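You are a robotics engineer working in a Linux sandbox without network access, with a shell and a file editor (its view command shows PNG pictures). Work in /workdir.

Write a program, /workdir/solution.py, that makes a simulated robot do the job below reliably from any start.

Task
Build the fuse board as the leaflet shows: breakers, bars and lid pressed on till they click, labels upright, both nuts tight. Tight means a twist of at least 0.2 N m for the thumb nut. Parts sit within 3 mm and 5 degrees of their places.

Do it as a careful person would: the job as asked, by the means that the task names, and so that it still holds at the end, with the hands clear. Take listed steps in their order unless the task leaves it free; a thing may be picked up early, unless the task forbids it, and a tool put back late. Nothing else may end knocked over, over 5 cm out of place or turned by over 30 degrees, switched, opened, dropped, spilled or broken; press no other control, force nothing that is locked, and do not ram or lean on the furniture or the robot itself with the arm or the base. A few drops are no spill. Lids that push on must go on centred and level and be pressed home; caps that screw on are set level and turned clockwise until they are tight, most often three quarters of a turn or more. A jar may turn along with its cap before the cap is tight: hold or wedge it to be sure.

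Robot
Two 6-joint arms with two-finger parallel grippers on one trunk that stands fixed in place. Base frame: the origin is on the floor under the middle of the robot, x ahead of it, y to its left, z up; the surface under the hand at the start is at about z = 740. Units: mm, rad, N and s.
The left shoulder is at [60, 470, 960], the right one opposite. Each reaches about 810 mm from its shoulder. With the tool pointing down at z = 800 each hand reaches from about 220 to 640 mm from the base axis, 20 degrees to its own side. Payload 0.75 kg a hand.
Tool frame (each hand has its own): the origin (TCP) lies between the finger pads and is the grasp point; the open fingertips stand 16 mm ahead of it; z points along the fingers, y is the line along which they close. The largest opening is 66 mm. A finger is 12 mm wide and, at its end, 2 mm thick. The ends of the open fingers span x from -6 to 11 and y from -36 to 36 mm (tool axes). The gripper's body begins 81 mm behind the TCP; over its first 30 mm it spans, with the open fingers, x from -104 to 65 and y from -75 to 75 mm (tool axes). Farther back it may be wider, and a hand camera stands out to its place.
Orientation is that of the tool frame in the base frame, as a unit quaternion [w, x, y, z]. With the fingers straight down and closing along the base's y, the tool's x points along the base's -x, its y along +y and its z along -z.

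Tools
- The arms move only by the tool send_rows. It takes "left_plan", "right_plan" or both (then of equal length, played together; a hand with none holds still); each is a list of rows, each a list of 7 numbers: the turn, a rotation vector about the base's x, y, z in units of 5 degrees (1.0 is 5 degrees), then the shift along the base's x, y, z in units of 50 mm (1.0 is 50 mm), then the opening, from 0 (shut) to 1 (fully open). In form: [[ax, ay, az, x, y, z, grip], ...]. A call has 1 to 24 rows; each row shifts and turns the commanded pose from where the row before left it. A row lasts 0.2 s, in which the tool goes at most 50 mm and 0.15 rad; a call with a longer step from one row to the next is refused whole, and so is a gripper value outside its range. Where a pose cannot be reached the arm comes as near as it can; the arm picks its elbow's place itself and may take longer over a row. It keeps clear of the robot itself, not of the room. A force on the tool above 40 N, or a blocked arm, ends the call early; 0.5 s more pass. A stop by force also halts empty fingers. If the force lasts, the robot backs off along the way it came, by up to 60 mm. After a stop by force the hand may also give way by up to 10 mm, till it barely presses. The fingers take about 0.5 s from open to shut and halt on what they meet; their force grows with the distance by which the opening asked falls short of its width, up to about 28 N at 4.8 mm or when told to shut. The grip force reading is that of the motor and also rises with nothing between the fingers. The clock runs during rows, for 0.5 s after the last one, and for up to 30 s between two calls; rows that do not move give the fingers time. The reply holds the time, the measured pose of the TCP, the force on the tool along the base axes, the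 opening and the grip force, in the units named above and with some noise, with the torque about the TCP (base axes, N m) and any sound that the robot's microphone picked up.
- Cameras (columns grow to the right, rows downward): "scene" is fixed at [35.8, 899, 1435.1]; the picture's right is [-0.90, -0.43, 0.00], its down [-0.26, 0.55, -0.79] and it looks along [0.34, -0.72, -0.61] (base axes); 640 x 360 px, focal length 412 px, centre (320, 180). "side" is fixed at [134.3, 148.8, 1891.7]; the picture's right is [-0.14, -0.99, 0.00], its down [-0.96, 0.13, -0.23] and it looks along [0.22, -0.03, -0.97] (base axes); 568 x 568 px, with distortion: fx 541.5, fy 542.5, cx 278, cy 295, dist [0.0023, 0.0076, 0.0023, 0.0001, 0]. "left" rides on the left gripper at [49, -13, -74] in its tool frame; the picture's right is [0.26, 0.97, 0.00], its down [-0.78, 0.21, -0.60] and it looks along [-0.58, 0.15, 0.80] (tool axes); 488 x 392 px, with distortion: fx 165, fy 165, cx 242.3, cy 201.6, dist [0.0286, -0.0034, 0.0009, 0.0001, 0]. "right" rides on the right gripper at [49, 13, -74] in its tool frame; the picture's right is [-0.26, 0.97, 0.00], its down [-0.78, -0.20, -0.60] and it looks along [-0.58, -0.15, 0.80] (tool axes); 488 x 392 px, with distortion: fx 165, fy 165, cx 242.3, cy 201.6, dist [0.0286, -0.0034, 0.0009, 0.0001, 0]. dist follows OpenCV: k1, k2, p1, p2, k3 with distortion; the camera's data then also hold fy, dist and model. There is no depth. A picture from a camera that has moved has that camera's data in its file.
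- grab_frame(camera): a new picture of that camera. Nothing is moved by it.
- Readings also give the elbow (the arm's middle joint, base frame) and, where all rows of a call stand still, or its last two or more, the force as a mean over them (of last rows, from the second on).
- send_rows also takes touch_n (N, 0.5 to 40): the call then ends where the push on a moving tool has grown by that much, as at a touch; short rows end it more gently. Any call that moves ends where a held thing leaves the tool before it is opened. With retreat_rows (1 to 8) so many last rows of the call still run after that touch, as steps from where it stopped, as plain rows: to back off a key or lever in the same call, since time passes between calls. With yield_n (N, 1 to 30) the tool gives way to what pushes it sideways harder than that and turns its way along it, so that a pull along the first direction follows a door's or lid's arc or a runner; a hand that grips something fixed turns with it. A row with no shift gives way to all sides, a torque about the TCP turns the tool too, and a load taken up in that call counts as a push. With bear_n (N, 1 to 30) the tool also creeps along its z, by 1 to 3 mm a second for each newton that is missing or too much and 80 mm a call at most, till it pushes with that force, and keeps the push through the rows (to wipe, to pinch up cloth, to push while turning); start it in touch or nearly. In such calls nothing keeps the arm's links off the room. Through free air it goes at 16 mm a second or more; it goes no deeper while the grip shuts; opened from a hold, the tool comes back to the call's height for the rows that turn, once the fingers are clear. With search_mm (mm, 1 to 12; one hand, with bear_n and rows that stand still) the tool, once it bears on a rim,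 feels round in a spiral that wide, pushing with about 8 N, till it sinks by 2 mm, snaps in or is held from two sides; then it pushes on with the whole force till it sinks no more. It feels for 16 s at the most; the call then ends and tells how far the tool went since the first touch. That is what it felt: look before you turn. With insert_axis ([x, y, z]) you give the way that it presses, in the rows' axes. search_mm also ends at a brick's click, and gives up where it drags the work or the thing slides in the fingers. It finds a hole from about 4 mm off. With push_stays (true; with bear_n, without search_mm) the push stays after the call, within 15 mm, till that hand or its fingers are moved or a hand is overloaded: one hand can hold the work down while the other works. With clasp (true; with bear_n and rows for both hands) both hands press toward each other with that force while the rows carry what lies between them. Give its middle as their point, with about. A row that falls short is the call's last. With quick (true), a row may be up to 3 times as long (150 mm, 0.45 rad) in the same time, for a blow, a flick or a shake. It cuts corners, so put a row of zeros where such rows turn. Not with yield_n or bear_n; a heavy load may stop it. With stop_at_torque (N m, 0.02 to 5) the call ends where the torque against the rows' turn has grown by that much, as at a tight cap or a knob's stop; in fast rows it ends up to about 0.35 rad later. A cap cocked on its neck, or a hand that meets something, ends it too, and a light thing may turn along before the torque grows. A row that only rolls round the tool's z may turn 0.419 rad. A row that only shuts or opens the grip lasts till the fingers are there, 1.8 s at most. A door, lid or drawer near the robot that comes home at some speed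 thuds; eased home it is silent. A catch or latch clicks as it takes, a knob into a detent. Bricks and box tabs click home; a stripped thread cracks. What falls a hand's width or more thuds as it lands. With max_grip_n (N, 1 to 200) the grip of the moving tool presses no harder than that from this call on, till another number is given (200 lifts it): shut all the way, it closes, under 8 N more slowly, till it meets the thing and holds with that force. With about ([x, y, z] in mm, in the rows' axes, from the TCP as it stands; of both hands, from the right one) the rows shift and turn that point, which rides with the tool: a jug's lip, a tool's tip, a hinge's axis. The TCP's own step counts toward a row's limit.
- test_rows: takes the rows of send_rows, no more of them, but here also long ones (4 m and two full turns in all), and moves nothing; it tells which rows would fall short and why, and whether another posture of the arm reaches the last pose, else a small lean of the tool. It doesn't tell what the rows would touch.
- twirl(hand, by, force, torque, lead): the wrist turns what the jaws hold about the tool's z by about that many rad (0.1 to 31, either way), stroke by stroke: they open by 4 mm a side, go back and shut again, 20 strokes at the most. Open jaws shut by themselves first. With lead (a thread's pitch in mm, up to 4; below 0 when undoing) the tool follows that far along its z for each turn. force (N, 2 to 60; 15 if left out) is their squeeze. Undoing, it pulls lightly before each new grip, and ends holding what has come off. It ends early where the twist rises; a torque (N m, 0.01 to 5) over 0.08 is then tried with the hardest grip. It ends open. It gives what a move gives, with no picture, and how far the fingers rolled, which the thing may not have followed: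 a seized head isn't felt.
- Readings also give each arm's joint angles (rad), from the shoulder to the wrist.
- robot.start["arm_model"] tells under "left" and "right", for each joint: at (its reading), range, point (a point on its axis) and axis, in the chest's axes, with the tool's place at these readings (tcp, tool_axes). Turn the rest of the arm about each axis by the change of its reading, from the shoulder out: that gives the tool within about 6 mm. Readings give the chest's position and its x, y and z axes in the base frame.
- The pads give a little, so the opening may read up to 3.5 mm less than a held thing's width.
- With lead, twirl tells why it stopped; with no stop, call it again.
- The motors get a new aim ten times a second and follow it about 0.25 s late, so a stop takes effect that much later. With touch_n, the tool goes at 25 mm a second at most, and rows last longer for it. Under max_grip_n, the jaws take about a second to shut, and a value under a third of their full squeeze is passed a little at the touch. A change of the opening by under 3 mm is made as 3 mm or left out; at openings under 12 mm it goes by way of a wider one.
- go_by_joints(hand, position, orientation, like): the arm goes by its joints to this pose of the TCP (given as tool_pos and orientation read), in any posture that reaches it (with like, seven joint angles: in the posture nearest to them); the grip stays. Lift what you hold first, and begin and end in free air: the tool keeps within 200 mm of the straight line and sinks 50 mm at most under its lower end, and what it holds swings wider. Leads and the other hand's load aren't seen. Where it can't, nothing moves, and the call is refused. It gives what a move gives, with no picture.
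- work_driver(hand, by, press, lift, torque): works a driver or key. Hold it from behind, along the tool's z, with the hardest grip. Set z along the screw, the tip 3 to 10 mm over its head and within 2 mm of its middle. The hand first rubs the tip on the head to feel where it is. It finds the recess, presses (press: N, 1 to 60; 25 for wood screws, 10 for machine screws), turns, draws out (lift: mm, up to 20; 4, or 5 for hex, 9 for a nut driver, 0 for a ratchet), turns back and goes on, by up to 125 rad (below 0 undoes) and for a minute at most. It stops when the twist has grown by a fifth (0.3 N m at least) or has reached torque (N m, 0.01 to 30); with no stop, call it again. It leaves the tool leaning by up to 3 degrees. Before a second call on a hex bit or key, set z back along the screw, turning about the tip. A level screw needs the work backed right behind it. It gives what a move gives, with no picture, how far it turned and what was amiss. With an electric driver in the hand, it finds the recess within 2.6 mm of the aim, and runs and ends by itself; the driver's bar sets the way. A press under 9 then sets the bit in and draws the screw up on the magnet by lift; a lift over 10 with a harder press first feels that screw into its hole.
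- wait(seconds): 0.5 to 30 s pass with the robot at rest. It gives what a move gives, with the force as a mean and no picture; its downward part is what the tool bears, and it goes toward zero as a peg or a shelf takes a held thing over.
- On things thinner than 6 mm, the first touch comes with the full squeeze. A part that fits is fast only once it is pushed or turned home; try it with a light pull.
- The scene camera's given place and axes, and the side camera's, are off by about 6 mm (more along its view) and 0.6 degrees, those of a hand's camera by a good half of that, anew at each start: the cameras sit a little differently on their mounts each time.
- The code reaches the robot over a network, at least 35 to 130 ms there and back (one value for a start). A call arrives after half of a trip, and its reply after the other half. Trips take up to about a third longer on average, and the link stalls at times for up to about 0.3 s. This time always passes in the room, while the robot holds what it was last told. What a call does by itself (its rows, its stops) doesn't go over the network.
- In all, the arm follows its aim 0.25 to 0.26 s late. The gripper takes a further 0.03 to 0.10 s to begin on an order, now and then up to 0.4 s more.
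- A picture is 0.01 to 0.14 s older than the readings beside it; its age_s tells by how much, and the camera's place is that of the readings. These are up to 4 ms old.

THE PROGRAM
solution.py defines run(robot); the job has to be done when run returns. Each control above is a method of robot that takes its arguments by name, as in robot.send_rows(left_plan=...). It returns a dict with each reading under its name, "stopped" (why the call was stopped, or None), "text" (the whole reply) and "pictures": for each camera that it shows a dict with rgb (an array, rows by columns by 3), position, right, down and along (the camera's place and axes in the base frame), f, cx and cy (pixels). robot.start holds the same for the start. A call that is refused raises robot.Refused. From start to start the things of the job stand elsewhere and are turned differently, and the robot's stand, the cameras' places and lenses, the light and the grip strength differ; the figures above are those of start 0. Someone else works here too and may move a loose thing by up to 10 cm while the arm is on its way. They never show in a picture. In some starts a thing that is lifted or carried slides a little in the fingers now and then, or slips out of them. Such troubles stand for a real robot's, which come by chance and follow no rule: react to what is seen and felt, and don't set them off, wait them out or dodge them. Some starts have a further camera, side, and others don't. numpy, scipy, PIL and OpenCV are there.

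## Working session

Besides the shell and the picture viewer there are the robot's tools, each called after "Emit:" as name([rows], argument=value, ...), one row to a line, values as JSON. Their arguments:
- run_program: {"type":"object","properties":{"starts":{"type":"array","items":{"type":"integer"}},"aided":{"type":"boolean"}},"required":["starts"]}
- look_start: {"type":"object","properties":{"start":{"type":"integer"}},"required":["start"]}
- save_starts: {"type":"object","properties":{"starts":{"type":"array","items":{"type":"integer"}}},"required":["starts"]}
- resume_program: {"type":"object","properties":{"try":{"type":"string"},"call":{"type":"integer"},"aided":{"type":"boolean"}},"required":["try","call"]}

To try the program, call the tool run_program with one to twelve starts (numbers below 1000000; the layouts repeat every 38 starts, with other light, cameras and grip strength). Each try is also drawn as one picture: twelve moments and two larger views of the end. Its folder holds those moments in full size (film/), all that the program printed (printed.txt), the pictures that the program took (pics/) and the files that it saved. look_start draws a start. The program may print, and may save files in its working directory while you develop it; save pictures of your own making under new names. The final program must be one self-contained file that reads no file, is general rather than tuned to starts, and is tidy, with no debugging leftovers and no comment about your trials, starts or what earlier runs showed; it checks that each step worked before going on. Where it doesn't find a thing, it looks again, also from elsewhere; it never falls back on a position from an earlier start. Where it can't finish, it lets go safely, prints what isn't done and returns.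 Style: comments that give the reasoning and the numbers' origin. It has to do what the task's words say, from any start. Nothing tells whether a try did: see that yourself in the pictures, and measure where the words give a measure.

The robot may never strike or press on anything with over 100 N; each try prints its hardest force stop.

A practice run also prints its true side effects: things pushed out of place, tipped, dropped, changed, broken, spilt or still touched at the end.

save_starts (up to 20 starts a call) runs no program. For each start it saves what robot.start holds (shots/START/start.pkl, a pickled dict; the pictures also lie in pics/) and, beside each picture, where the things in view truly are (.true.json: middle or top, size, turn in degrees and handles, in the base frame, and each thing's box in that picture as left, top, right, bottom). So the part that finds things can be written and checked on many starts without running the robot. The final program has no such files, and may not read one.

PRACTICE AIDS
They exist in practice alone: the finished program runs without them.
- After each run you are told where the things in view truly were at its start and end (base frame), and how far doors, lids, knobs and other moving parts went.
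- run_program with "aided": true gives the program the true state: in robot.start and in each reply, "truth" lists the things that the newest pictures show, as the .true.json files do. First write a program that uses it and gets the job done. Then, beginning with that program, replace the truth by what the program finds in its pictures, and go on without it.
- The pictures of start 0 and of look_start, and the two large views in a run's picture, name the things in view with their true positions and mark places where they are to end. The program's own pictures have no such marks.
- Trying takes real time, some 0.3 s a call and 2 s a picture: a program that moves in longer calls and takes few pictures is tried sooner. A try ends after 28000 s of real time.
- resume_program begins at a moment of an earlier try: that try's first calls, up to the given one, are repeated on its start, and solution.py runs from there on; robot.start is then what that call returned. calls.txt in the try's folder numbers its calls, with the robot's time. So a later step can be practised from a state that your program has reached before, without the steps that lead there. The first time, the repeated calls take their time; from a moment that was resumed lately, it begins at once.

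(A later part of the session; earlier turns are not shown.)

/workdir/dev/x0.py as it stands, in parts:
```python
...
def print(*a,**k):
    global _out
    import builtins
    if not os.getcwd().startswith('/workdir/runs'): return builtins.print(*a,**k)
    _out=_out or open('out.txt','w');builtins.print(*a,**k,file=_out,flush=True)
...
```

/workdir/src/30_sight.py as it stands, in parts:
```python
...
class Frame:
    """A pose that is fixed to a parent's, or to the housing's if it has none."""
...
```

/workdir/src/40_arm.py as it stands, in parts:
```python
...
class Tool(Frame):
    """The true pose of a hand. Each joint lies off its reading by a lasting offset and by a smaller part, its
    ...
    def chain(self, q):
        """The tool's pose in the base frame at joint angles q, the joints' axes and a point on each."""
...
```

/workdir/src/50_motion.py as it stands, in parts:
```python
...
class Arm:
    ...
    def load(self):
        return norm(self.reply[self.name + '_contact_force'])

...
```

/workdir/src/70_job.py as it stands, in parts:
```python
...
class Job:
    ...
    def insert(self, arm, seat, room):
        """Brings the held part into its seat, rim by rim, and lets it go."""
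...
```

```bash
cd /workdir; cat > /tmp/n2.py <<'E'
import sys;sys.path.insert(0,'/workdir/dev')
import pickle,mk;globals().update(mk.load())
np.set_printoptions(precision=3,suppress=True,linewidth=220)
run=sys.argv[1];ns=[int(x) for x in sys.argv[2:]]
L=pickle.load(open(f'/workdir/runs/{run}/log.pkl','rb'))
for n,name,kw,r,x in L:
    if any(a<=n<=b for a,b in zip(ns[::2],ns[1::2])) and name=='send_rows' and 'arm' in x:
        a=x['arm'];tool=Tool(1 if a=='right' else -1,Frame(np.eye(4)));T,axes,pts=tool.chain(x['q']);M=np.array(r[a+'_wrist_torque']);F=np.array(r[a+'_contact_force'])
        tau=np.array([ax@(M+np.cross(T[:3,3]-p,F)/1000) for ax,p in zip(axes,pts)])
        print(n,a[0],'lean %2d'%(np.arccos(-T[2,2])/DEG),'r %d'%norm((T[:3,3]-tool.shoulder)[:2]),'q',x['q'].round(2),'aim-q',x['aims'][-1]-x['q'],'tau',tau.round(1),'F',F,x['text'][:1] if 'heard' in str(x['text']) else '')
E
./py /tmp/n2.py 013_start19 151 156 165 168 178 181 214 219; sed -n '/== earth/,/== main/p' runs/013_start1/out.txt | grep -B1 -A1 "press"| cut -c1-150; sed -n '/== neutral/,/== earth/p' runs/013_start19/out.txt | grep -B1 -A1 "press"| cut -c1-150; ./py /tmp/n2.py 014_start5 309 314;
```

```text
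151 l lean 44 r 707 q [ 0.73  1.18  0.71 -0.66  0.67  1.27] aim-q [ 0.001 -0.003 -0.011 -0.003 -0.01   0.005] tau [-1.9 -0.9  2.4  0.   3.   0. ] F [-15.6  14.2   6.8] 
152 l lean 44 r 707 q [ 0.73  1.18  0.71 -0.67  0.67  1.28] aim-q [-0.001  0.012  0.016  0.009  0.008 -0.001] tau [ 1.5 -9.4 -6.8 -0.9 -2.8  0.1] F [ 6.3 -6.7 10.4] 
153 l lean 45 r 706 q [ 0.73  1.18  0.72 -0.68  0.67  1.29] aim-q [-0.002  0.037  0.01   0.028  0.031 -0.008] tau [  2.3 -13.6 -11.9  -1.6  -5.7   0. ] F [ 22.4 -19.8  11.5] 
154 l lean 44 r 704 q [ 0.73  1.17  0.73 -0.67  0.68  1.28] aim-q [-0.004  0.043  0.018  0.023  0.03   0.002] tau [ -0.8 -10.9  -6.4  -1.5  -1.7  -0.1] F [-0.2  2.6 14.8] 
155 l lean 44 r 704 q [ 0.73  1.17  0.72 -0.67  0.68  1.28] aim-q [-0.004  0.042  0.03   0.028  0.038  0.002] tau [  1.6 -15.7 -13.2  -2.3  -6.3  -0.2] F [ 21.8 -17.3  14. ] 
156 l lean 44 r 702 q [ 0.73  1.16  0.74 -0.68  0.68  1.29] aim-q [-0.004  0.054  0.017  0.038  0.052 -0.007] tau [ 0.4 -0.3  0.2  0.   0.4 -0.1] F [-2.   0.4  1.3] 
165 l lean 43 r 704 q [ 0.73  1.18  0.69 -0.64  0.71  1.25] aim-q [ 0.003 -0.01  -0.    -0.01  -0.016  0.006] tau [-1.5 -2.1 -0.7 -0.3  0.6  0. ] F [-0.7  2.7  4.1] 
166 l lean 43 r 704 q [ 0.73  1.18  0.7  -0.66  0.7   1.26] aim-q [-0.001  0.012  0.011  0.015  0.014 -0.001] tau [-0.1 -8.7 -5.5 -1.1 -1.7  0. ] F [ 2.5 -1.3 11.1] 
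167 l lean 43 r 702 q [ 0.73  1.18  0.71 -0.67  0.7   1.27] aim-q [-0.002  0.036  0.011  0.027  0.026 -0.008] tau [  2.4 -13.5 -11.4  -1.6  -5.3   0.1] F [ 19.7 -18.3  12.3] 
168 l lean 43 r 702 q [ 0.73  1.17  0.72 -0.67  0.7   1.27] aim-q [-0.003  0.04   0.017  0.035  0.04  -0.007] tau [  2.7 -16.1 -14.1  -2.   -6.9  -0. ] F [ 26.8 -23.7  13.6] 
178 l lean 34 r 700 q [ 0.62  1.11  0.69 -0.02  0.74  2.28] aim-q [-0.002 -0.01   0.004 -0.001 -0.017  0.004] tau [ 0.1 -0.4  2.3 -0.1  2.5 -0.1] F [-13.6   9.6   4.8] 
179 l lean 34 r 698 q [ 0.62  1.11  0.71 -0.02  0.73  2.28] aim-q [-0.     0.023  0.003  0.002  0.022  0.001] tau [-0.2 -8.1 -3.7 -0.  -0.6  0. ] F [-6.2  4.7 12.6] 
180 l lean 33 r 696 q [ 0.62  1.11  0.7  -0.02  0.75  2.28] aim-q [-0.005  0.041  0.017  0.006  0.026 -0.002] tau [  1.1 -16.2 -12.    0.   -5.3  -0.1] F [ 13.4 -11.3  18.9] 
181 l lean 29 r 682 q [ 0.62  1.14  0.73 -0.03  0.77  2.28] aim-q [-0.     0.03   0.004  0.009  0.021  0.001] tau [-0.2 -1.2 -1.6 -0.1 -1.  -0.1] F [ 5.4 -3.4  0.2] 
214 l lean 37 r 702 q [ 0.7   1.19  0.63 -0.43  0.77 -2.08] aim-q [ 0.001 -0.012 -0.003 -0.004 -0.018  0.005] tau [-1.9  0.5  2.5 -0.   2.7  0. ] F [-11.4  11.2   3.9] 
215 l lean 37 r 701 q [ 0.71  1.19  0.64 -0.44  0.76 -2.07] aim-q [ 0.     0.011  0.007  0.01   0.019 -0.001] tau [  2.4 -10.   -9.   -0.8  -4.9  -0.1] F [ 18.  -17.3   7.8] 
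216 l lean 37 r 700 q [ 0.71  1.19  0.64 -0.44  0.76 -2.08] aim-q [-0.     0.024  0.011  0.013  0.033  0.009] tau [-0.4 -8.6 -5.4 -1.1 -2.1 -0.2] F [ 1.5  0.5 10.8] 
217 l lean 37 r 698 q [ 0.71  1.19  0.65 -0.44  0.77 -2.08] aim-q [-0.002  0.028  0.017  0.018  0.035  0.015] tau [  0.8 -11.7  -8.8  -1.2  -4.2  -0.2] F [10.5 -8.  12.3] 
218 l lean 36 r 695 q [ 0.71  1.18  0.65 -0.43  0.79 -2.09] aim-q [-0.003  0.031  0.024  0.016  0.033  0.023] tau [-0.4 -9.4 -5.5 -1.3 -1.8 -0.4] F [-0.1  1.9 12.6] 
219 l lean 36 r 694 q [ 0.71  1.18  0.65 -0.44  0.8  -2.09] aim-q [-0.005  0.032  0.031  0.023  0.037  0.017] tau [  2.  -16.  -14.2  -1.7  -7.7  -0.3] F [ 28.  -23.1  13.1] 
 198     line err [ 1.6 -0.9  3.7]  part [ 1.7 -1.2  2.8][-0.1 -0.2 -0.5]
 199     press 12 F [10.3, -13.6, 9.7] z 35.4  part [ 1.3 -1.   2.1][-0.1 -0.9 -0.6]
 200     press 20 F [12.2, -13.5, 14.9] z 35.3  part [ 0.8 -0.5  1.9][-0.1 -0.8 -0.7]
 201    >> ['heard: snap']
 201     press 27 F [11.9, -11.3, 19.3] z 34.3  part [0.2 0.6 1. ][-0.2 -0.8 -0.6]
 204     line err [-2.2  0.8 -5.1] 
 117     line err [ 0.9 -0.5  3.2]  part [ 1.2 -0.4  2.3][-0.2  0.6 -0. ]
 118     press 12 F [8.7, -6.4, 10.7] z 35.3  part [ 1.2 -0.2  1.7][-0.3  0.5  0.1]
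 119     press 20 F [8.9, -8.4, 14.8] z 34.8  part [ 0.8 -0.   1.3][-0.   0.2 -0.2]
 120    >> ['heard: snap']
 120     press 27 F [10.8, -5.0, 17.4] z 34.1  part [0.2 0.3 0.6][-0.1  0.3 -0.3]
 123     line err [-0.2  0.5 -0.8] 
309 l lean 22 r 597 q [0.55 0.84 1.03 0.38 1.07 1.93] aim-q [-0.003  0.004  0.006  0.009 -0.01  -0.014] tau [-0.2 -5.7 -3.3  0.5 -0.1  0. ] F [ 2.  -0.6 10.2] 
310 l lean 23 r 597 q [0.54 0.84 1.03 0.39 1.07 1.93] aim-q [ 0.004  0.012  0.017 -0.01   0.004 -0.003] tau [ 1.2 -5.6 -2.   1.   0.6  0. ] F [-5.8  1.8 10.2] 
311 l lean 23 r 597 q [0.54 0.85 1.03 0.39 1.07 1.93] aim-q [ 0.004  0.026  0.029 -0.017  0.006 -0.003] tau [ -2.  -14.6 -12.6   1.7  -4.6   0.1] F [ 20.3 -10.9  20.9] 
312 l lean 23 r 596 q [0.54 0.84 1.03 0.39 1.07 1.93] aim-q [ 0.004  0.04   0.035 -0.022  0.013 -0.006] tau [ -0.4 -15.2 -11.2   2.2  -3.3  -0. ] F [10.8 -7.2 22.7] 
313 l lean 23 r 596 q [0.54 0.84 1.03 0.39 1.07 1.93] aim-q [ 0.004  0.05   0.042 -0.027  0.016 -0.008] tau [ -0.2 -16.5 -11.7   2.5  -3.2   0.1] F [ 9.5 -7.  25.1] 
314 l lean 22 r 593 q [0.54 0.85 1.04 0.38 1.08 1.92] aim-q [ 0.002  0.055  0.045 -0.027  0.015 -0.001] tau [ -0.5 -16.9 -12.4   2.1  -3.8   0. ] F [11.1 -7.9 25. ] ["left joints allow a turn about the tool's z of: [4.887, -1.047]"]
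```

```bash
cd /workdir; cat > /tmp/n3.py <<'E'
import sys,glob;sys.path.insert(0,'/workdir/dev')
import pickle,mk;globals().update(mk.load())
np.set_printoptions(precision=0,suppress=True,linewidth=220)
for run in sorted(glob.glob('/workdir/runs/01[234]_*')):
    L=pickle.load(open(f'{run}/log.pkl','rb'))
    for i,(n,name,kw,r,x) in enumerate(L):
        if r.get('stopped') and 'arm' in x:
            a=x['arm'];A=Arm.__new__(Arm);A.tool=Tool(1 if a=='right' else -1,Frame(np.eye(4)))
            for n2,name2,kw2,r2,x2 in L[i+1:i+4]:
                if name2!='send_rows' or r2.get('stopped'): break
                if 'wanted' in x2 and x2['arm']==a:
                    print(run[-11:],n,r['stopped'][30:60],'| err',(x2['q']-x2['wanted'])*1000,'way',x2['way'],'sag',A.sag(x2['q'])*1000);break
E
./py /tmp/n3.py
```

```text
/012_start1 192 the torque grew by the amount  | err [  0. -22.  -8.  -1.  -3.  14.] way [-1. -1. -1. -1.  1.  1.] sag [  0. -30.  -5.   0.  -1.   1.]
/012_start1 202  the force on the tool passed  | err [ 4. 23. -6.  4.  2. 23.] way [ 1. -1. -1. -1.  1.  1.] sag [  0. -31.  -5.   1.  -0.   1.]
/012_start1 206  the force on the tool passed  | err [  2.  -5. -16. -10.  10.   3.] way [-1. -1. -1.  1.  1. -1.] sag [  0. -29.  -4.  -1.   1.   1.]
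/012_start1 210  the force on the tool passed  | err [-1.  1. -4.  3.  5.  0.] way [ 1.  1.  1. -1. -1.  1.] sag [  0. -29.  -4.  -1.   1.   1.]
/012_start1 214 the force on the tool passed i | err [-0.  1. -2.  0.  2. -3.] way [ 1.  1.  1.  1. -1. -1.] sag [  0. -29.  -4.  -1.   1.   1.]
/012_start1 218  the force on the tool passed  | err [ -1.   6. -22. -12.   8.  15.] way [-1. -1. -1. -1.  1.  1.] sag [  0. -27.  -5.  -0.   1.   1.]
012_start19 66  the force on the tool passed  | err [  0.   6.  24.  -5.  -2. -18.] way [-1.  1. -1.  1.  1.  1.] sag [  0. -33.  -6.   7.  -1.   1.]
/012_start3 62 the force on the tool passed i | err [   1.   36. -101.  -12.   28.   35.] way [-0. -1. -1. -1.  1.  1.] sag [  0. -33.  -6.   4.  -3.   1.]
/012_start3 216  the held thing left the tool; | err [ 4.  0. -6. -2. -9.  9.] way [ 1.  1. -1.  0. -1.  1.] sag [  0. -29.  -3.   4.  -0.   1.]
/013_start0 119  the force on the tool passed  | err [ -1.  -9. -11.  14.  -8.  -8.] way [ 1. -1. -1. -1.  1.  1.] sag [  0. -31.  -4.   4.  -1.   1.]
/013_start0 244  the force on the tool passed  | err [ -8.  -4. -34.   6.  22.  -5.] way [-1. -1. -1.  1.  1. -1.] sag [  0. -30.  -5.   0.   0.   1.]
/013_start0 446 the force on the tool passed i | err [ -0. -22.  -1.  -1.   2.  -1.] way [ 1. -1. -1. -1.  1.  1.] sag [  0. -30.  -2.   6.   3.   1.]
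/013_start1 404 the force on the tool passed i | err [  2.   7. -64.  -2.  24.  10.] way [ 0.  1. -1. -1.  1.  1.] sag [  0. -32.  -5.   1.  -2.   1.]
/013_start1 432 the force on the tool passed i | err [  3.   6. -56.  -3.  23.   6.] way [ 0. -1. -1. -1.  1.  1.] sag [  0. -32.  -6.   1.  -2.   1.]
/013_start1 789 the held thing left the tool;  | err [ -0.  -9. -26.   6.  10.   2.] way [-1. -1. -1.  1.  1. -1.] sag [  0. -30.  -5.  -1.  -1.   1.]
013_start19 156 the force on the tool passed i | err [  1.  17. -68.  10.  22. -22.] way [-1. -1. -1.  1.  1. -1.] sag [  0. -33.  -5.  -3.  -3.   1.]
013_start19 181 the force on the tool passed i | err [ -0.   2. -39.   8.  12.  -8.] way [-0. -1. -1.  1.  1. -1.] sag [  0. -33.  -5.  -0.  -4.   1.]
013_start19 230 the force on the tool passed i | err [  -0.  -47. -105.    6.   32.  -22.] way [-1. -1. -1.  1.  1. -1.] sag [  0. -33.  -5.  -3.  -4.   1.]
013_start19 452 the force on the tool passed i | err [  1.   8. -72.   2.  20.  20.] way [-0. -1. -1. -1.  1.  1.] sag [  0. -32.  -6.   4.  -2.   1.]
013_start19 646 the force on the tool passed i | err [  0.  -9. -24.   1.   8.  -4.] way [-0. -1. -1.  1.  1. -1.] sag [  0. -32.  -6.  -2.  -3.   1.]
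/013_start3 236 the force on the tool passed i | err [  5.  42. -96. -13.  31.  29.] way [ 0. -1. -1. -1.  1.  1.] sag [  0. -33.  -6.   4.  -3.   1.]
/013_start3 717 the torque grew by the amount  | err [ -0. -15. -17.   3.   9.  12.] way [-1. -1. -1.  0.  1.  1.] sag [  0. -31.  -5.   0.   0.   1.]
/013_start3 726 the torque grew by the amount  | err [ -2. -22.  -6.   2.  -1.  14.] way [-1. -1. -1. -1.  1.  1.] sag [  0. -31.  -5.   1.  -0.   1.]
014_start14 146  the held thing left the tool; | err [ -1. -12. -24.  -4.  12.   8.] way [-1. -1. -1. -1.  1.  1.] sag [  0. -31.  -5.   1.  -2.   1.]
014_start14 157 the torque grew by the amount  | err [ -1. -11. -32. -13.   8.  19.] way [-1. -1. -1.  1.  1. -1.] sag [  0. -31.  -5.  -2.  -2.   1.]
014_start14 166  the held thing left the tool; | err [ -1. -26.   5.  -1. -13.   2.] way [-1. -1. -1. -1.  1.  1.] sag [  0. -31.  -5.   2.  -2.   1.]
014_start14 175  the held thing left the tool; | err [ -3.   2. -50.   6.  20.   6.] way [-1. -1. -1. -1.  1.  1.] sag [  0. -33.  -6.   3.  -1.   1.]
014_start14 184  the held thing left the tool; | err [ -1.  18. -79.   2.  27.  18.] way [-1. -1. -1. -1.  1.  1.] sag [  0. -33.  -6.   3.  -1.   1.]
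014_start14 193 the torque grew by the amount  | err [  0. -13. -16. -14.   2.  22.] way [-1. -1. -1.  1.  1. -1.] sag [  0. -32.  -6.  -3.  -2.   1.]
014_start14 203  the held thing left the tool; | err [   1.   54. -128.   -1.   45.   24.] way [-1.  1. -1. -1.  1.  1.] sag [  0. -33.  -5.   3.  -1.   1.]
014_start37 132 the torque grew by the amount  | err [  0. -17.  -7.  -2.  -1.  15.] way [-1. -1. -1. -1.  1. -1.] sag [  0. -29.  -4.  -0.  -1.   1.]
014_start37 141  the torque grew by the amount | err [  0. -17.  -6.  -1.  -4.  16.] way [-1. -1. -1.  1.  1. -1.] sag [  0. -29.  -4.  -0.  -1.   1.]
014_start37 150 the torque grew by the amount  | err [  0. -18. -14.   0.   8.   4.] way [-0. -1. -1.  0.  1. -1.] sag [  0. -29.  -4.  -0.  -1.   1.]
014_start37 159 the torque grew by the amount  | err [  1. -14. -12.  -2.   1.  17.] way [-0. -1. -1.  1.  1. -1.] sag [  0. -29.  -4.  -0.  -1.   1.]
014_start37 291 the torque grew by the amount  | err [  1.  -7. -35.  -8.  11.  17.] way [-1. -1. -1.  1.  1. -1.] sag [  0. -32.  -6.  -3.  -1.   1.]
014_start37 300  the held thing left the tool; | err [ -4. -20.  -8.   1.   0.   2.] way [-1. -1. -1. -1.  1.  1.] sag [  0. -31.  -5.  -0.  -3.   1.]
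014_start37 309  the held thing left the tool; | err [  0.  -8. -23.  -0.   6.   8.] way [-1. -1. -1. -1.  1.  1.] sag [  0. -31.  -5.   1.  -2.   1.]
014_start37 320 the torque grew by the amount  | err [  1.   7. -50. -11.  23.   7.] way [-1. -1. -1.  1.  1. -1.] sag [  0. -32.  -6.  -2.  -2.   1.]
014_start37 329  the held thing left the tool; | err [  0.  -2. -45.   4.  10.   9.] way [-1. -1. -1. -1.  1.  1.] sag [  0. -33.  -6.   2.  -2.   1.]
014_start37 338 the torque grew by the amount  | err [ -0. -10. -18.  -9.   1.   8.] way [-1. -1. -1.  1.  1. -1.] sag [  0. -32.  -6.  -4.  -2.   1.]
014_start37 359 the torque grew by the amount  | err [  0.  -9. -14. -11.   0.  17.] way [-1. -1. -1.  1.  1. -1.] sag [  0. -32.  -5.  -4.  -2.   1.]
/014_start5 107  the torque grew by the amount | err [ -1. -12. -16.   3.   7.  21.] way [-1. -1. -1.  1.  1. -1.] sag [  0. -30.  -5.   0.  -1.   1.]
/014_start5 116 the torque grew by the amount  | err [ -2. -15. -19.  -4.  13.  13.] way [-1. -1. -1. -1.  1. -0.] sag [  0. -30.  -5.   0.  -1.   1.]
/014_start5 275  the torque grew by the amount | err [  2.  -1. -27.   6.   4. -12.] way [ 1. -1. -1. -1.  1.  1.] sag [  0. -32.  -5.   3.  -3.   1.]
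/014_start5 284 : the torque grew by the amoun | err [  3.  -6. -21.  -6.   8.   1.] way [ 1. -1. -1. -1.  1.  1.] sag [  0. -31.  -5.   1.  -4.   1.]
/014_start5 293  the torque grew by the amount | err [ -0.  -0. -37.  -2.  18.   0.] way [ 1. -1. -1. -1.  1.  1.] sag [  0. -32.  -5.   3.  -3.   1.]
```

```bash
cd /workdir; wc -l src/*; cat src/10_base.py src/50_motion.py
```

```text
    84 src/10_base.py
   118 src/20_shape.py
   122 src/25_parts.py
   283 src/30_sight.py
   133 src/35_belief.py
   119 src/40_arm.py
   161 src/45_scene.py
   294 src/47_find.py
    61 src/48_room.py
   205 src/50_motion.py
   219 src/60_plan.py
   603 src/70_job.py
  2402 total
import collections
import contextlib
import functools
import itertools
import re

import cv2
import numpy as np
from scipy.spatial import ConvexHull
from scipy.spatial.transform import Rotation

X, Y, Z = np.eye(3)
DEG = np.pi / 180
norm = np.linalg.norm
dice = np.random.default_rng(0)


# ---------------------------------------------------------------- poses

def rot(vector):
    """Matrix of a rotation vector, or matrices of several."""
    vector = np.asarray(vector, float)
    return cv2.Rodrigues(vector)[0] if vector.ndim == 1 else Rotation.from_rotvec(vector).as_matrix()


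def turn_of(R):
    """Rotation vector of a matrix, or of the matrix in a pose."""
    return Rotation.from_matrix(R[..., :3, :3]).as_rotvec()


def pose(R=np.eye(3), p=(0, 0, 0)):
    """A pose as a 4 x 4 matrix. This and the functions below also take stacks of poses."""
    T = np.zeros(np.broadcast_shapes(np.shape(R)[:-2], np.shape(p)[:-1]) + (4, 4))
    T[..., :3, :3], T[..., :3, 3], T[..., 3, 3] = R, p, 1
    return T


def inv(T):
    R = T[..., :3, :3].swapaxes(-1, -2)
    return pose(R, -(R @ T[..., :3, 3:])[..., 0])


def place(T, points):
    """Points carried by a pose."""
    shift = T[:3, 3] if T.ndim == 2 else T[:, None, :3, 3] if np.ndim(points) > 1 else T[:, :3, 3]
    return points @ T[..., :3, :3].swapaxes(-1, -2) + shift


def nudged(T, step):
    """A pose shifted by step[:3] and turned about its own origin by step[3:], in the outer frame's axes."""
    return pose(rot(step[..., 3:]) @ T[..., :3, :3], T[..., :3, 3] + step[..., :3])


def shifted(T, shift):
    return pose(T[..., :3, :3], T[..., :3, 3] + shift)


def gap(A, B):
    """The step that nudges A into B."""
    return np.r_[B[:3, 3] - A[:3, 3], turn_of(B[:3, :3] @ A[:3, :3].T)]


def unit(v):
    return v / np.maximum(norm(v, axis=-1, keepdims=True), 1e-9)


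def dot(a, b):
    return np.einsum('...i,...i', a, b)


def spreads(shift, degrees):
    """Six standard deviations of a pose, from one or three in mm and one or three in degrees."""
    return np.r_[np.broadcast_to(shift, 3), np.broadcast_to(degrees, 3) * DEG]


def climb(score, starts, spread, rounds, keep=12, brood=40, settle=lambda poses: poses):
    """Random search for the poses that score best: the leaders breed in ever smaller steps. Best first."""
    poses, marks = starts, score(starts)
    for k in range(rounds):
        leaders = np.argsort(-marks)[:keep]
        parents = np.repeat(poses[leaders], brood, 0)
        young = settle(nudged(parents, dice.normal(size=(len(parents), 6)) * spread * 0.65 ** k))
        poses, marks = np.vstack([poses[leaders], young]), np.r_[marks[leaders], score(young)]
    return poses[np.argsort(-marks)]


# ---------------------------------------------------------------- moving an arm

# A joint trails its command by this much (rad) for friction, whichever way it last went.
FRICTION = np.array([2.8, 21, 7, 2.6, 4, 3.9]) * 1e-3
# The joints' stiffness in N m / rad, from how the force reading grows as the command goes beyond a touch.
STIFFNESS = np.array([50, 330, 280, 95, 46, 13])
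# The shoulder's range ends just beyond this.
SHOULDER_END = 1.215


class Trouble(Exception):
    """Something went otherwise than planned; the step in hand is looked at afresh."""


class Stop(Trouble):
    """The robot has ended a move for the force or the torque that it felt."""


def eased(path, lengths):
    """Rows along a path whose legs take so many rows each at full speed. The first and last go at half speed."""
    way = np.r_[0, np.cumsum(lengths + 1e-9)]
    steps = np.ones(int(np.ceil(way[-1] + 0.9)))
    steps[[0, -1]] = 0.5
    marks = np.cumsum(steps) / steps.sum() * way[-1]
    return np.stack([np.interp(marks, way, column) for column in path.T], 1)


class Arm:
    """Drives one hand. The commands lead the wanted joint angles by what sag and friction will take off them."""

    def __init__(self, robot, scene, name):
        self.robot, self.scene, self.name = robot, scene, name
        self.hand, self.tool = scene.hands[name], scene.hands[name].tool
        self.way, self.bias, self.grip, self.clicks = np.zeros(6), np.zeros(6), 1.0, 0
        self.in_step, self.free = False, False
        self.note(robot.start)
        self.aim = self.tool.q + self.sag(self.tool.q)

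    def note(self, reply):
        # The tool's pose is read more finely than the joints are.
        rough = read_joints(reply, self.name)
        self.tool.q = np.clip(self.tool.solve(read_pose(reply, self.name)), rough - 0.02, rough + 0.02)
        self.reply, self.hand.opening = reply, reply[self.name + '_opening']
        self.clicks += bool(re.search('heard.*snap', reply['text']))

    def call(self, control, **arguments):
        try:
            self.note(getattr(self.robot, control)(**arguments))
        except self.robot.Refused as refusal:
            raise Trouble(f'{control} was refused: {refusal}')

    def sag(self, q):
        """What the arm's weight takes off each joint, as measured: in mrad, by levers in units of 100 mm."""
        T, axes, points = self.tool.chain(q)
        lever = lambda joint, point: np.cross(point - points[joint], -Z) @ axes[joint] / 100
        elbow, wrist, tip = points[2], points[3], T[:3, 3]
        return 1e-3 * np.array([0, -31.9 - 11 * lever(1, elbow) + 5.3 * lever(1, wrist), 11.8 - 5.8 * lever(2, wrist),
                                -4 * lever(3, tip), -0.5 - 3.1 * lever(4, tip), 1])

    def sync(self):
        """Rows only add to the command, which is unknown at the start and after a stop; this sets it outright."""
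        T = self.tool.chain(self.aim)[0]
        x, y, z, w = Rotation.from_matrix(T[:3, :3]).as_quat()
        self.call('go_by_joints', hand=self.name, position=T[:3, 3].tolist(), orientation=[w, x, y, z],
                  like=np.insert(self.aim, 2, 0).tolist())
        self.in_step = True

    def send(self, aims, grips=None, **options):
        """Plays commanded joint angles, one a row."""
        T = self.tool.chain(np.vstack([self.aim, aims]))[0]
        rows = np.c_[turn_of(T[1:, :3, :3] @ T[:-1, :3, :3].swapaxes(1, 2)) / (5 * DEG),
                     np.diff(T[:, :3, 3], axis=0) / 50, np.broadcast_to(self.grip if grips is None else grips, len(aims))]
        for first in range(0, len(rows), 24):
            part = rows[first:first + 24]
            quick = bool(norm(part[:, :3], axis=1).max() * 5 * DEG > 0.148)
            self.call('send_rows', **{self.name + '_plan': part.tolist()}, quick=quick, **options)
            self.aim, self.grip = aims[first + len(part) - 1], part[-1, 6]
            if self.reply['stopped'] or 'out of reach' in self.reply['text']:
                self.aim, self.in_step = self.tool.q, False
                why = self.reply['stopped'] or 'out of reach'
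                raise (Stop if re.search('force|torque', why) else Trouble)(f'the {self.name} arm fell short: {why}')

    def follow(self, path, speed=42, rest=1, grip=None, force=0, touch=False, **options):
        """Takes the joints along a path of readings, at speed mm a row. Unless the hand may touch something, it
        learns from where they come to rest."""
        start, path = self.tool.q, np.vstack([self.tool.q, path])
        T = self.tool.chain(path)[0]
        turns = norm(turn_of(T[1:, :3, :3] @ T[:-1, :3, :3].swapaxes(1, 2)), axis=1)
        shifts, tilts = (norm(np.diff(T[:, :3, k], axis=0), axis=1) for k in (3, 2))
        # Turns count as so many mm a rad. The light last joint may go fastest.
        lengths = shifts, 350 * tilts, 165 * turns, np.abs(np.diff(path, axis=0) * (260, 260, 260, 200, 200, 150)).max(1)
        wanted = eased(path, np.max(lengths, 0) / speed)
        # What the last command had beyond the model is kept in the joints that go on the same way.
        aims, way, lead = [], self.way, self.aim - start - self.sag(start) - self.bias - FRICTION * self.way
        lead, self.free = np.clip(lead, -0.008, 0.008) * self.free, False
        for q, step in zip(wanted, np.diff(wanted, axis=0, prepend=[start])):
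            self.way = np.clip(self.way + step / 0.001, -1, 1)
            lead = lead * np.where(np.abs(step) > 0.0005, 0.8, 1) * (np.abs(self.way + way) > 0.5)
            aims.append(q + self.sag(q) + self.bias + FRICTION * self.way + lead + self.strain(q, force))
        self.send(self.within_limits(np.array(aims + aims[-1:] * rest)), grip, **options)
        self.free = self.in_step and not touch
        if self.free:
            gone = np.minimum(np.abs(self.tool.q - start) / 0.004, 1) * np.abs(self.way)
            self.bias += 0.1 * gone * np.clip(wanted[-1] + lead - self.tool.q, -0.006, 0.006) - 0.01 * self.bias

    def within_limits(self, aims):
        """Halves rows that would go further than a row may: 50 mm, and 0.45 rad if it is quick."""
        aims[:, 1] = np.minimum(aims[:, 1], SHOULDER_END)
        for _ in range(5):
            T = self.tool.chain(np.vstack([self.aim, aims]))[0]
            steps = np.array([gap(a, b) for a, b in zip(T, T[1:])])
            long = np.flatnonzero((norm(steps[:, :3], axis=1) > 49.5) | (norm(steps[:, 3:], axis=1) > 0.44))
            if not len(long):
                return aims
            aims = np.insert(aims, long, (np.vstack([self.aim, aims])[long] + aims[long]) / 2, 0)
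        raise Trouble(f'the {self.name} arm has no smooth way there')

    def straight(self, A, B):
        """Joint readings along the straight way from one true pose to another."""
        step = gap(A, B)
        count = int(max(norm(step[:3]) / 6, norm(step[3:]) / 0.04)) + 1
        return self.tool.joints(nudged(A, np.outer(np.arange(1, count + 1) / count, step)))

    def reaches(self, T):
        return self.tool.margin(self.tool.joints(T)) > -0.12

    def line(self, *stops, speed=20, **options):
        path = np.vstack([self.straight(A, B) for A, B in zip([self.tool.T, *stops], stops)])
        if not self.reaches(stops[-1]) or np.abs(np.diff(path, axis=0)).max(initial=0) > 1:
            raise Trouble(f'the {self.name} arm can not reach there')
        self.follow(path, speed, **options)

    def outline(self):
        """Balls round the open hand and what it holds, in the tool's frame."""
        held = self.hand.held
        if held is None:
            return balls_at(OPEN), RADII
        skin = place(held.local, held.shape.skin)
        return np.vstack([balls_at(self.hand.opening), skin]), np.r_[RADII, np.zeros(len(skin), int)]

    def above(self, T, room, least, way=Z):
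        """The first pose over T, by least mm or more, with room all round; or the last that the arm reaches."""
        heights = np.arange(0, 160, 5)
        poses, (points, radii) = shifted(T, np.outer(heights, way)), self.outline()
        enough = (room.headroom(place(poses, points), radii, 10) > 5) & (heights >= least)
        beyond = self.tool.margin(self.tool.joints(poses[1:])) < -0.06
        return poses[(enough | np.r_[beyond, True]).argmax()]

    def travel(self, T, sky, opening=None):
        """Goes straight up, across by the joints, and straight down to T. The shoulder lifts it over what is high."""
        if not self.reaches(T):
            raise Trouble(f'the {self.name} arm can not reach there')
        if not self.in_step:
            self.line(self.above(self.tool.T, sky, 0))
            self.sync()
        start, (points, radii) = self.tool.T, self.outline()
        ends = np.array([self.above(start, sky, 0), self.above(T, sky, 0)])
        way, lifts = np.linspace(*self.tool.joints(ends), 25), np.outer(np.arange(0, 0.5, 0.025), np.eye(6)[1])
        poses = self.tool.at(way[:, None] - lifts).reshape(-1, 4, 4)
        needed = lifts[np.minimum(sky.headroom(place(poses, points), radii, 10), 3).reshape(25, -1).argmax(1)]
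        needed = (needed - 0.03 * np.abs(np.arange(25) - np.arange(25)[:, None])[..., None]).max(1)
        way[1:-1] -= needed[1:-1]
        self.follow(np.vstack([self.straight(start, ends[0]), way, self.straight(ends[1], T)]),
                    34 if self.hand.held else 44, grip=None if opening is None else opening / OPEN)
        # Friction alone seldom leaves the hand this far off: the command may not be what it is thought to be.
        if norm(gap(self.tool.T, T)[:3]) > 6:
            self.bias /= 2
            with contextlib.suppress(Trouble):
                self.sync()

    def strain(self, q, force):
        """By how much the commands must lead the joints for the pads to push down so hard."""
        T, axes, points = self.tool.chain(q)
        return dot(np.array(axes), np.cross(place(T, PADS) - points, -Z * force)) / 1000 / STIFFNESS

    def press(self, T, force, rows=3, rest=1):
        """Pushes straight down at pose T. A command that merely lay lower would also push sideways, and slide."""
        q, self.free = self.tool.joints(T), False
        self.way = np.clip((self.tool.joints(shifted(T, -Z * 3)) - q) / 0.001, -1, 1) * (force > 0)
        aim = q + self.sag(q) + self.bias + FRICTION * self.way + self.strain(q, force)
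        self.send(self.within_limits(np.vstack([np.linspace(self.aim, aim, rows + 1)[1:]] + [aim] * rest)))

    def twist(self, poses, speed, torque):
        """Turns the hand through poses while it presses down a little. Tells whether it got to the end."""
        try:
            self.follow(self.tool.joints(poses), speed, force=4, touch=True, stop_at_torque=torque)
        except Stop as stop:
            if 'torque' not in str(stop):
                raise
            return False
        self.press(self.tool.T, 0, rows=1, rest=0)
        return True

    @property
    def load(self):
        return norm(self.reply[self.name + '_contact_force'])

    def jaws(self, opening):
        self.send(np.tile(self.aim, (2, 1)), min(opening / OPEN, 1))

    def look(self):
        picture = self.robot.grab_frame(camera=self.name)['pictures'][self.name]
        return self.scene.see(self.hand, picture)
```

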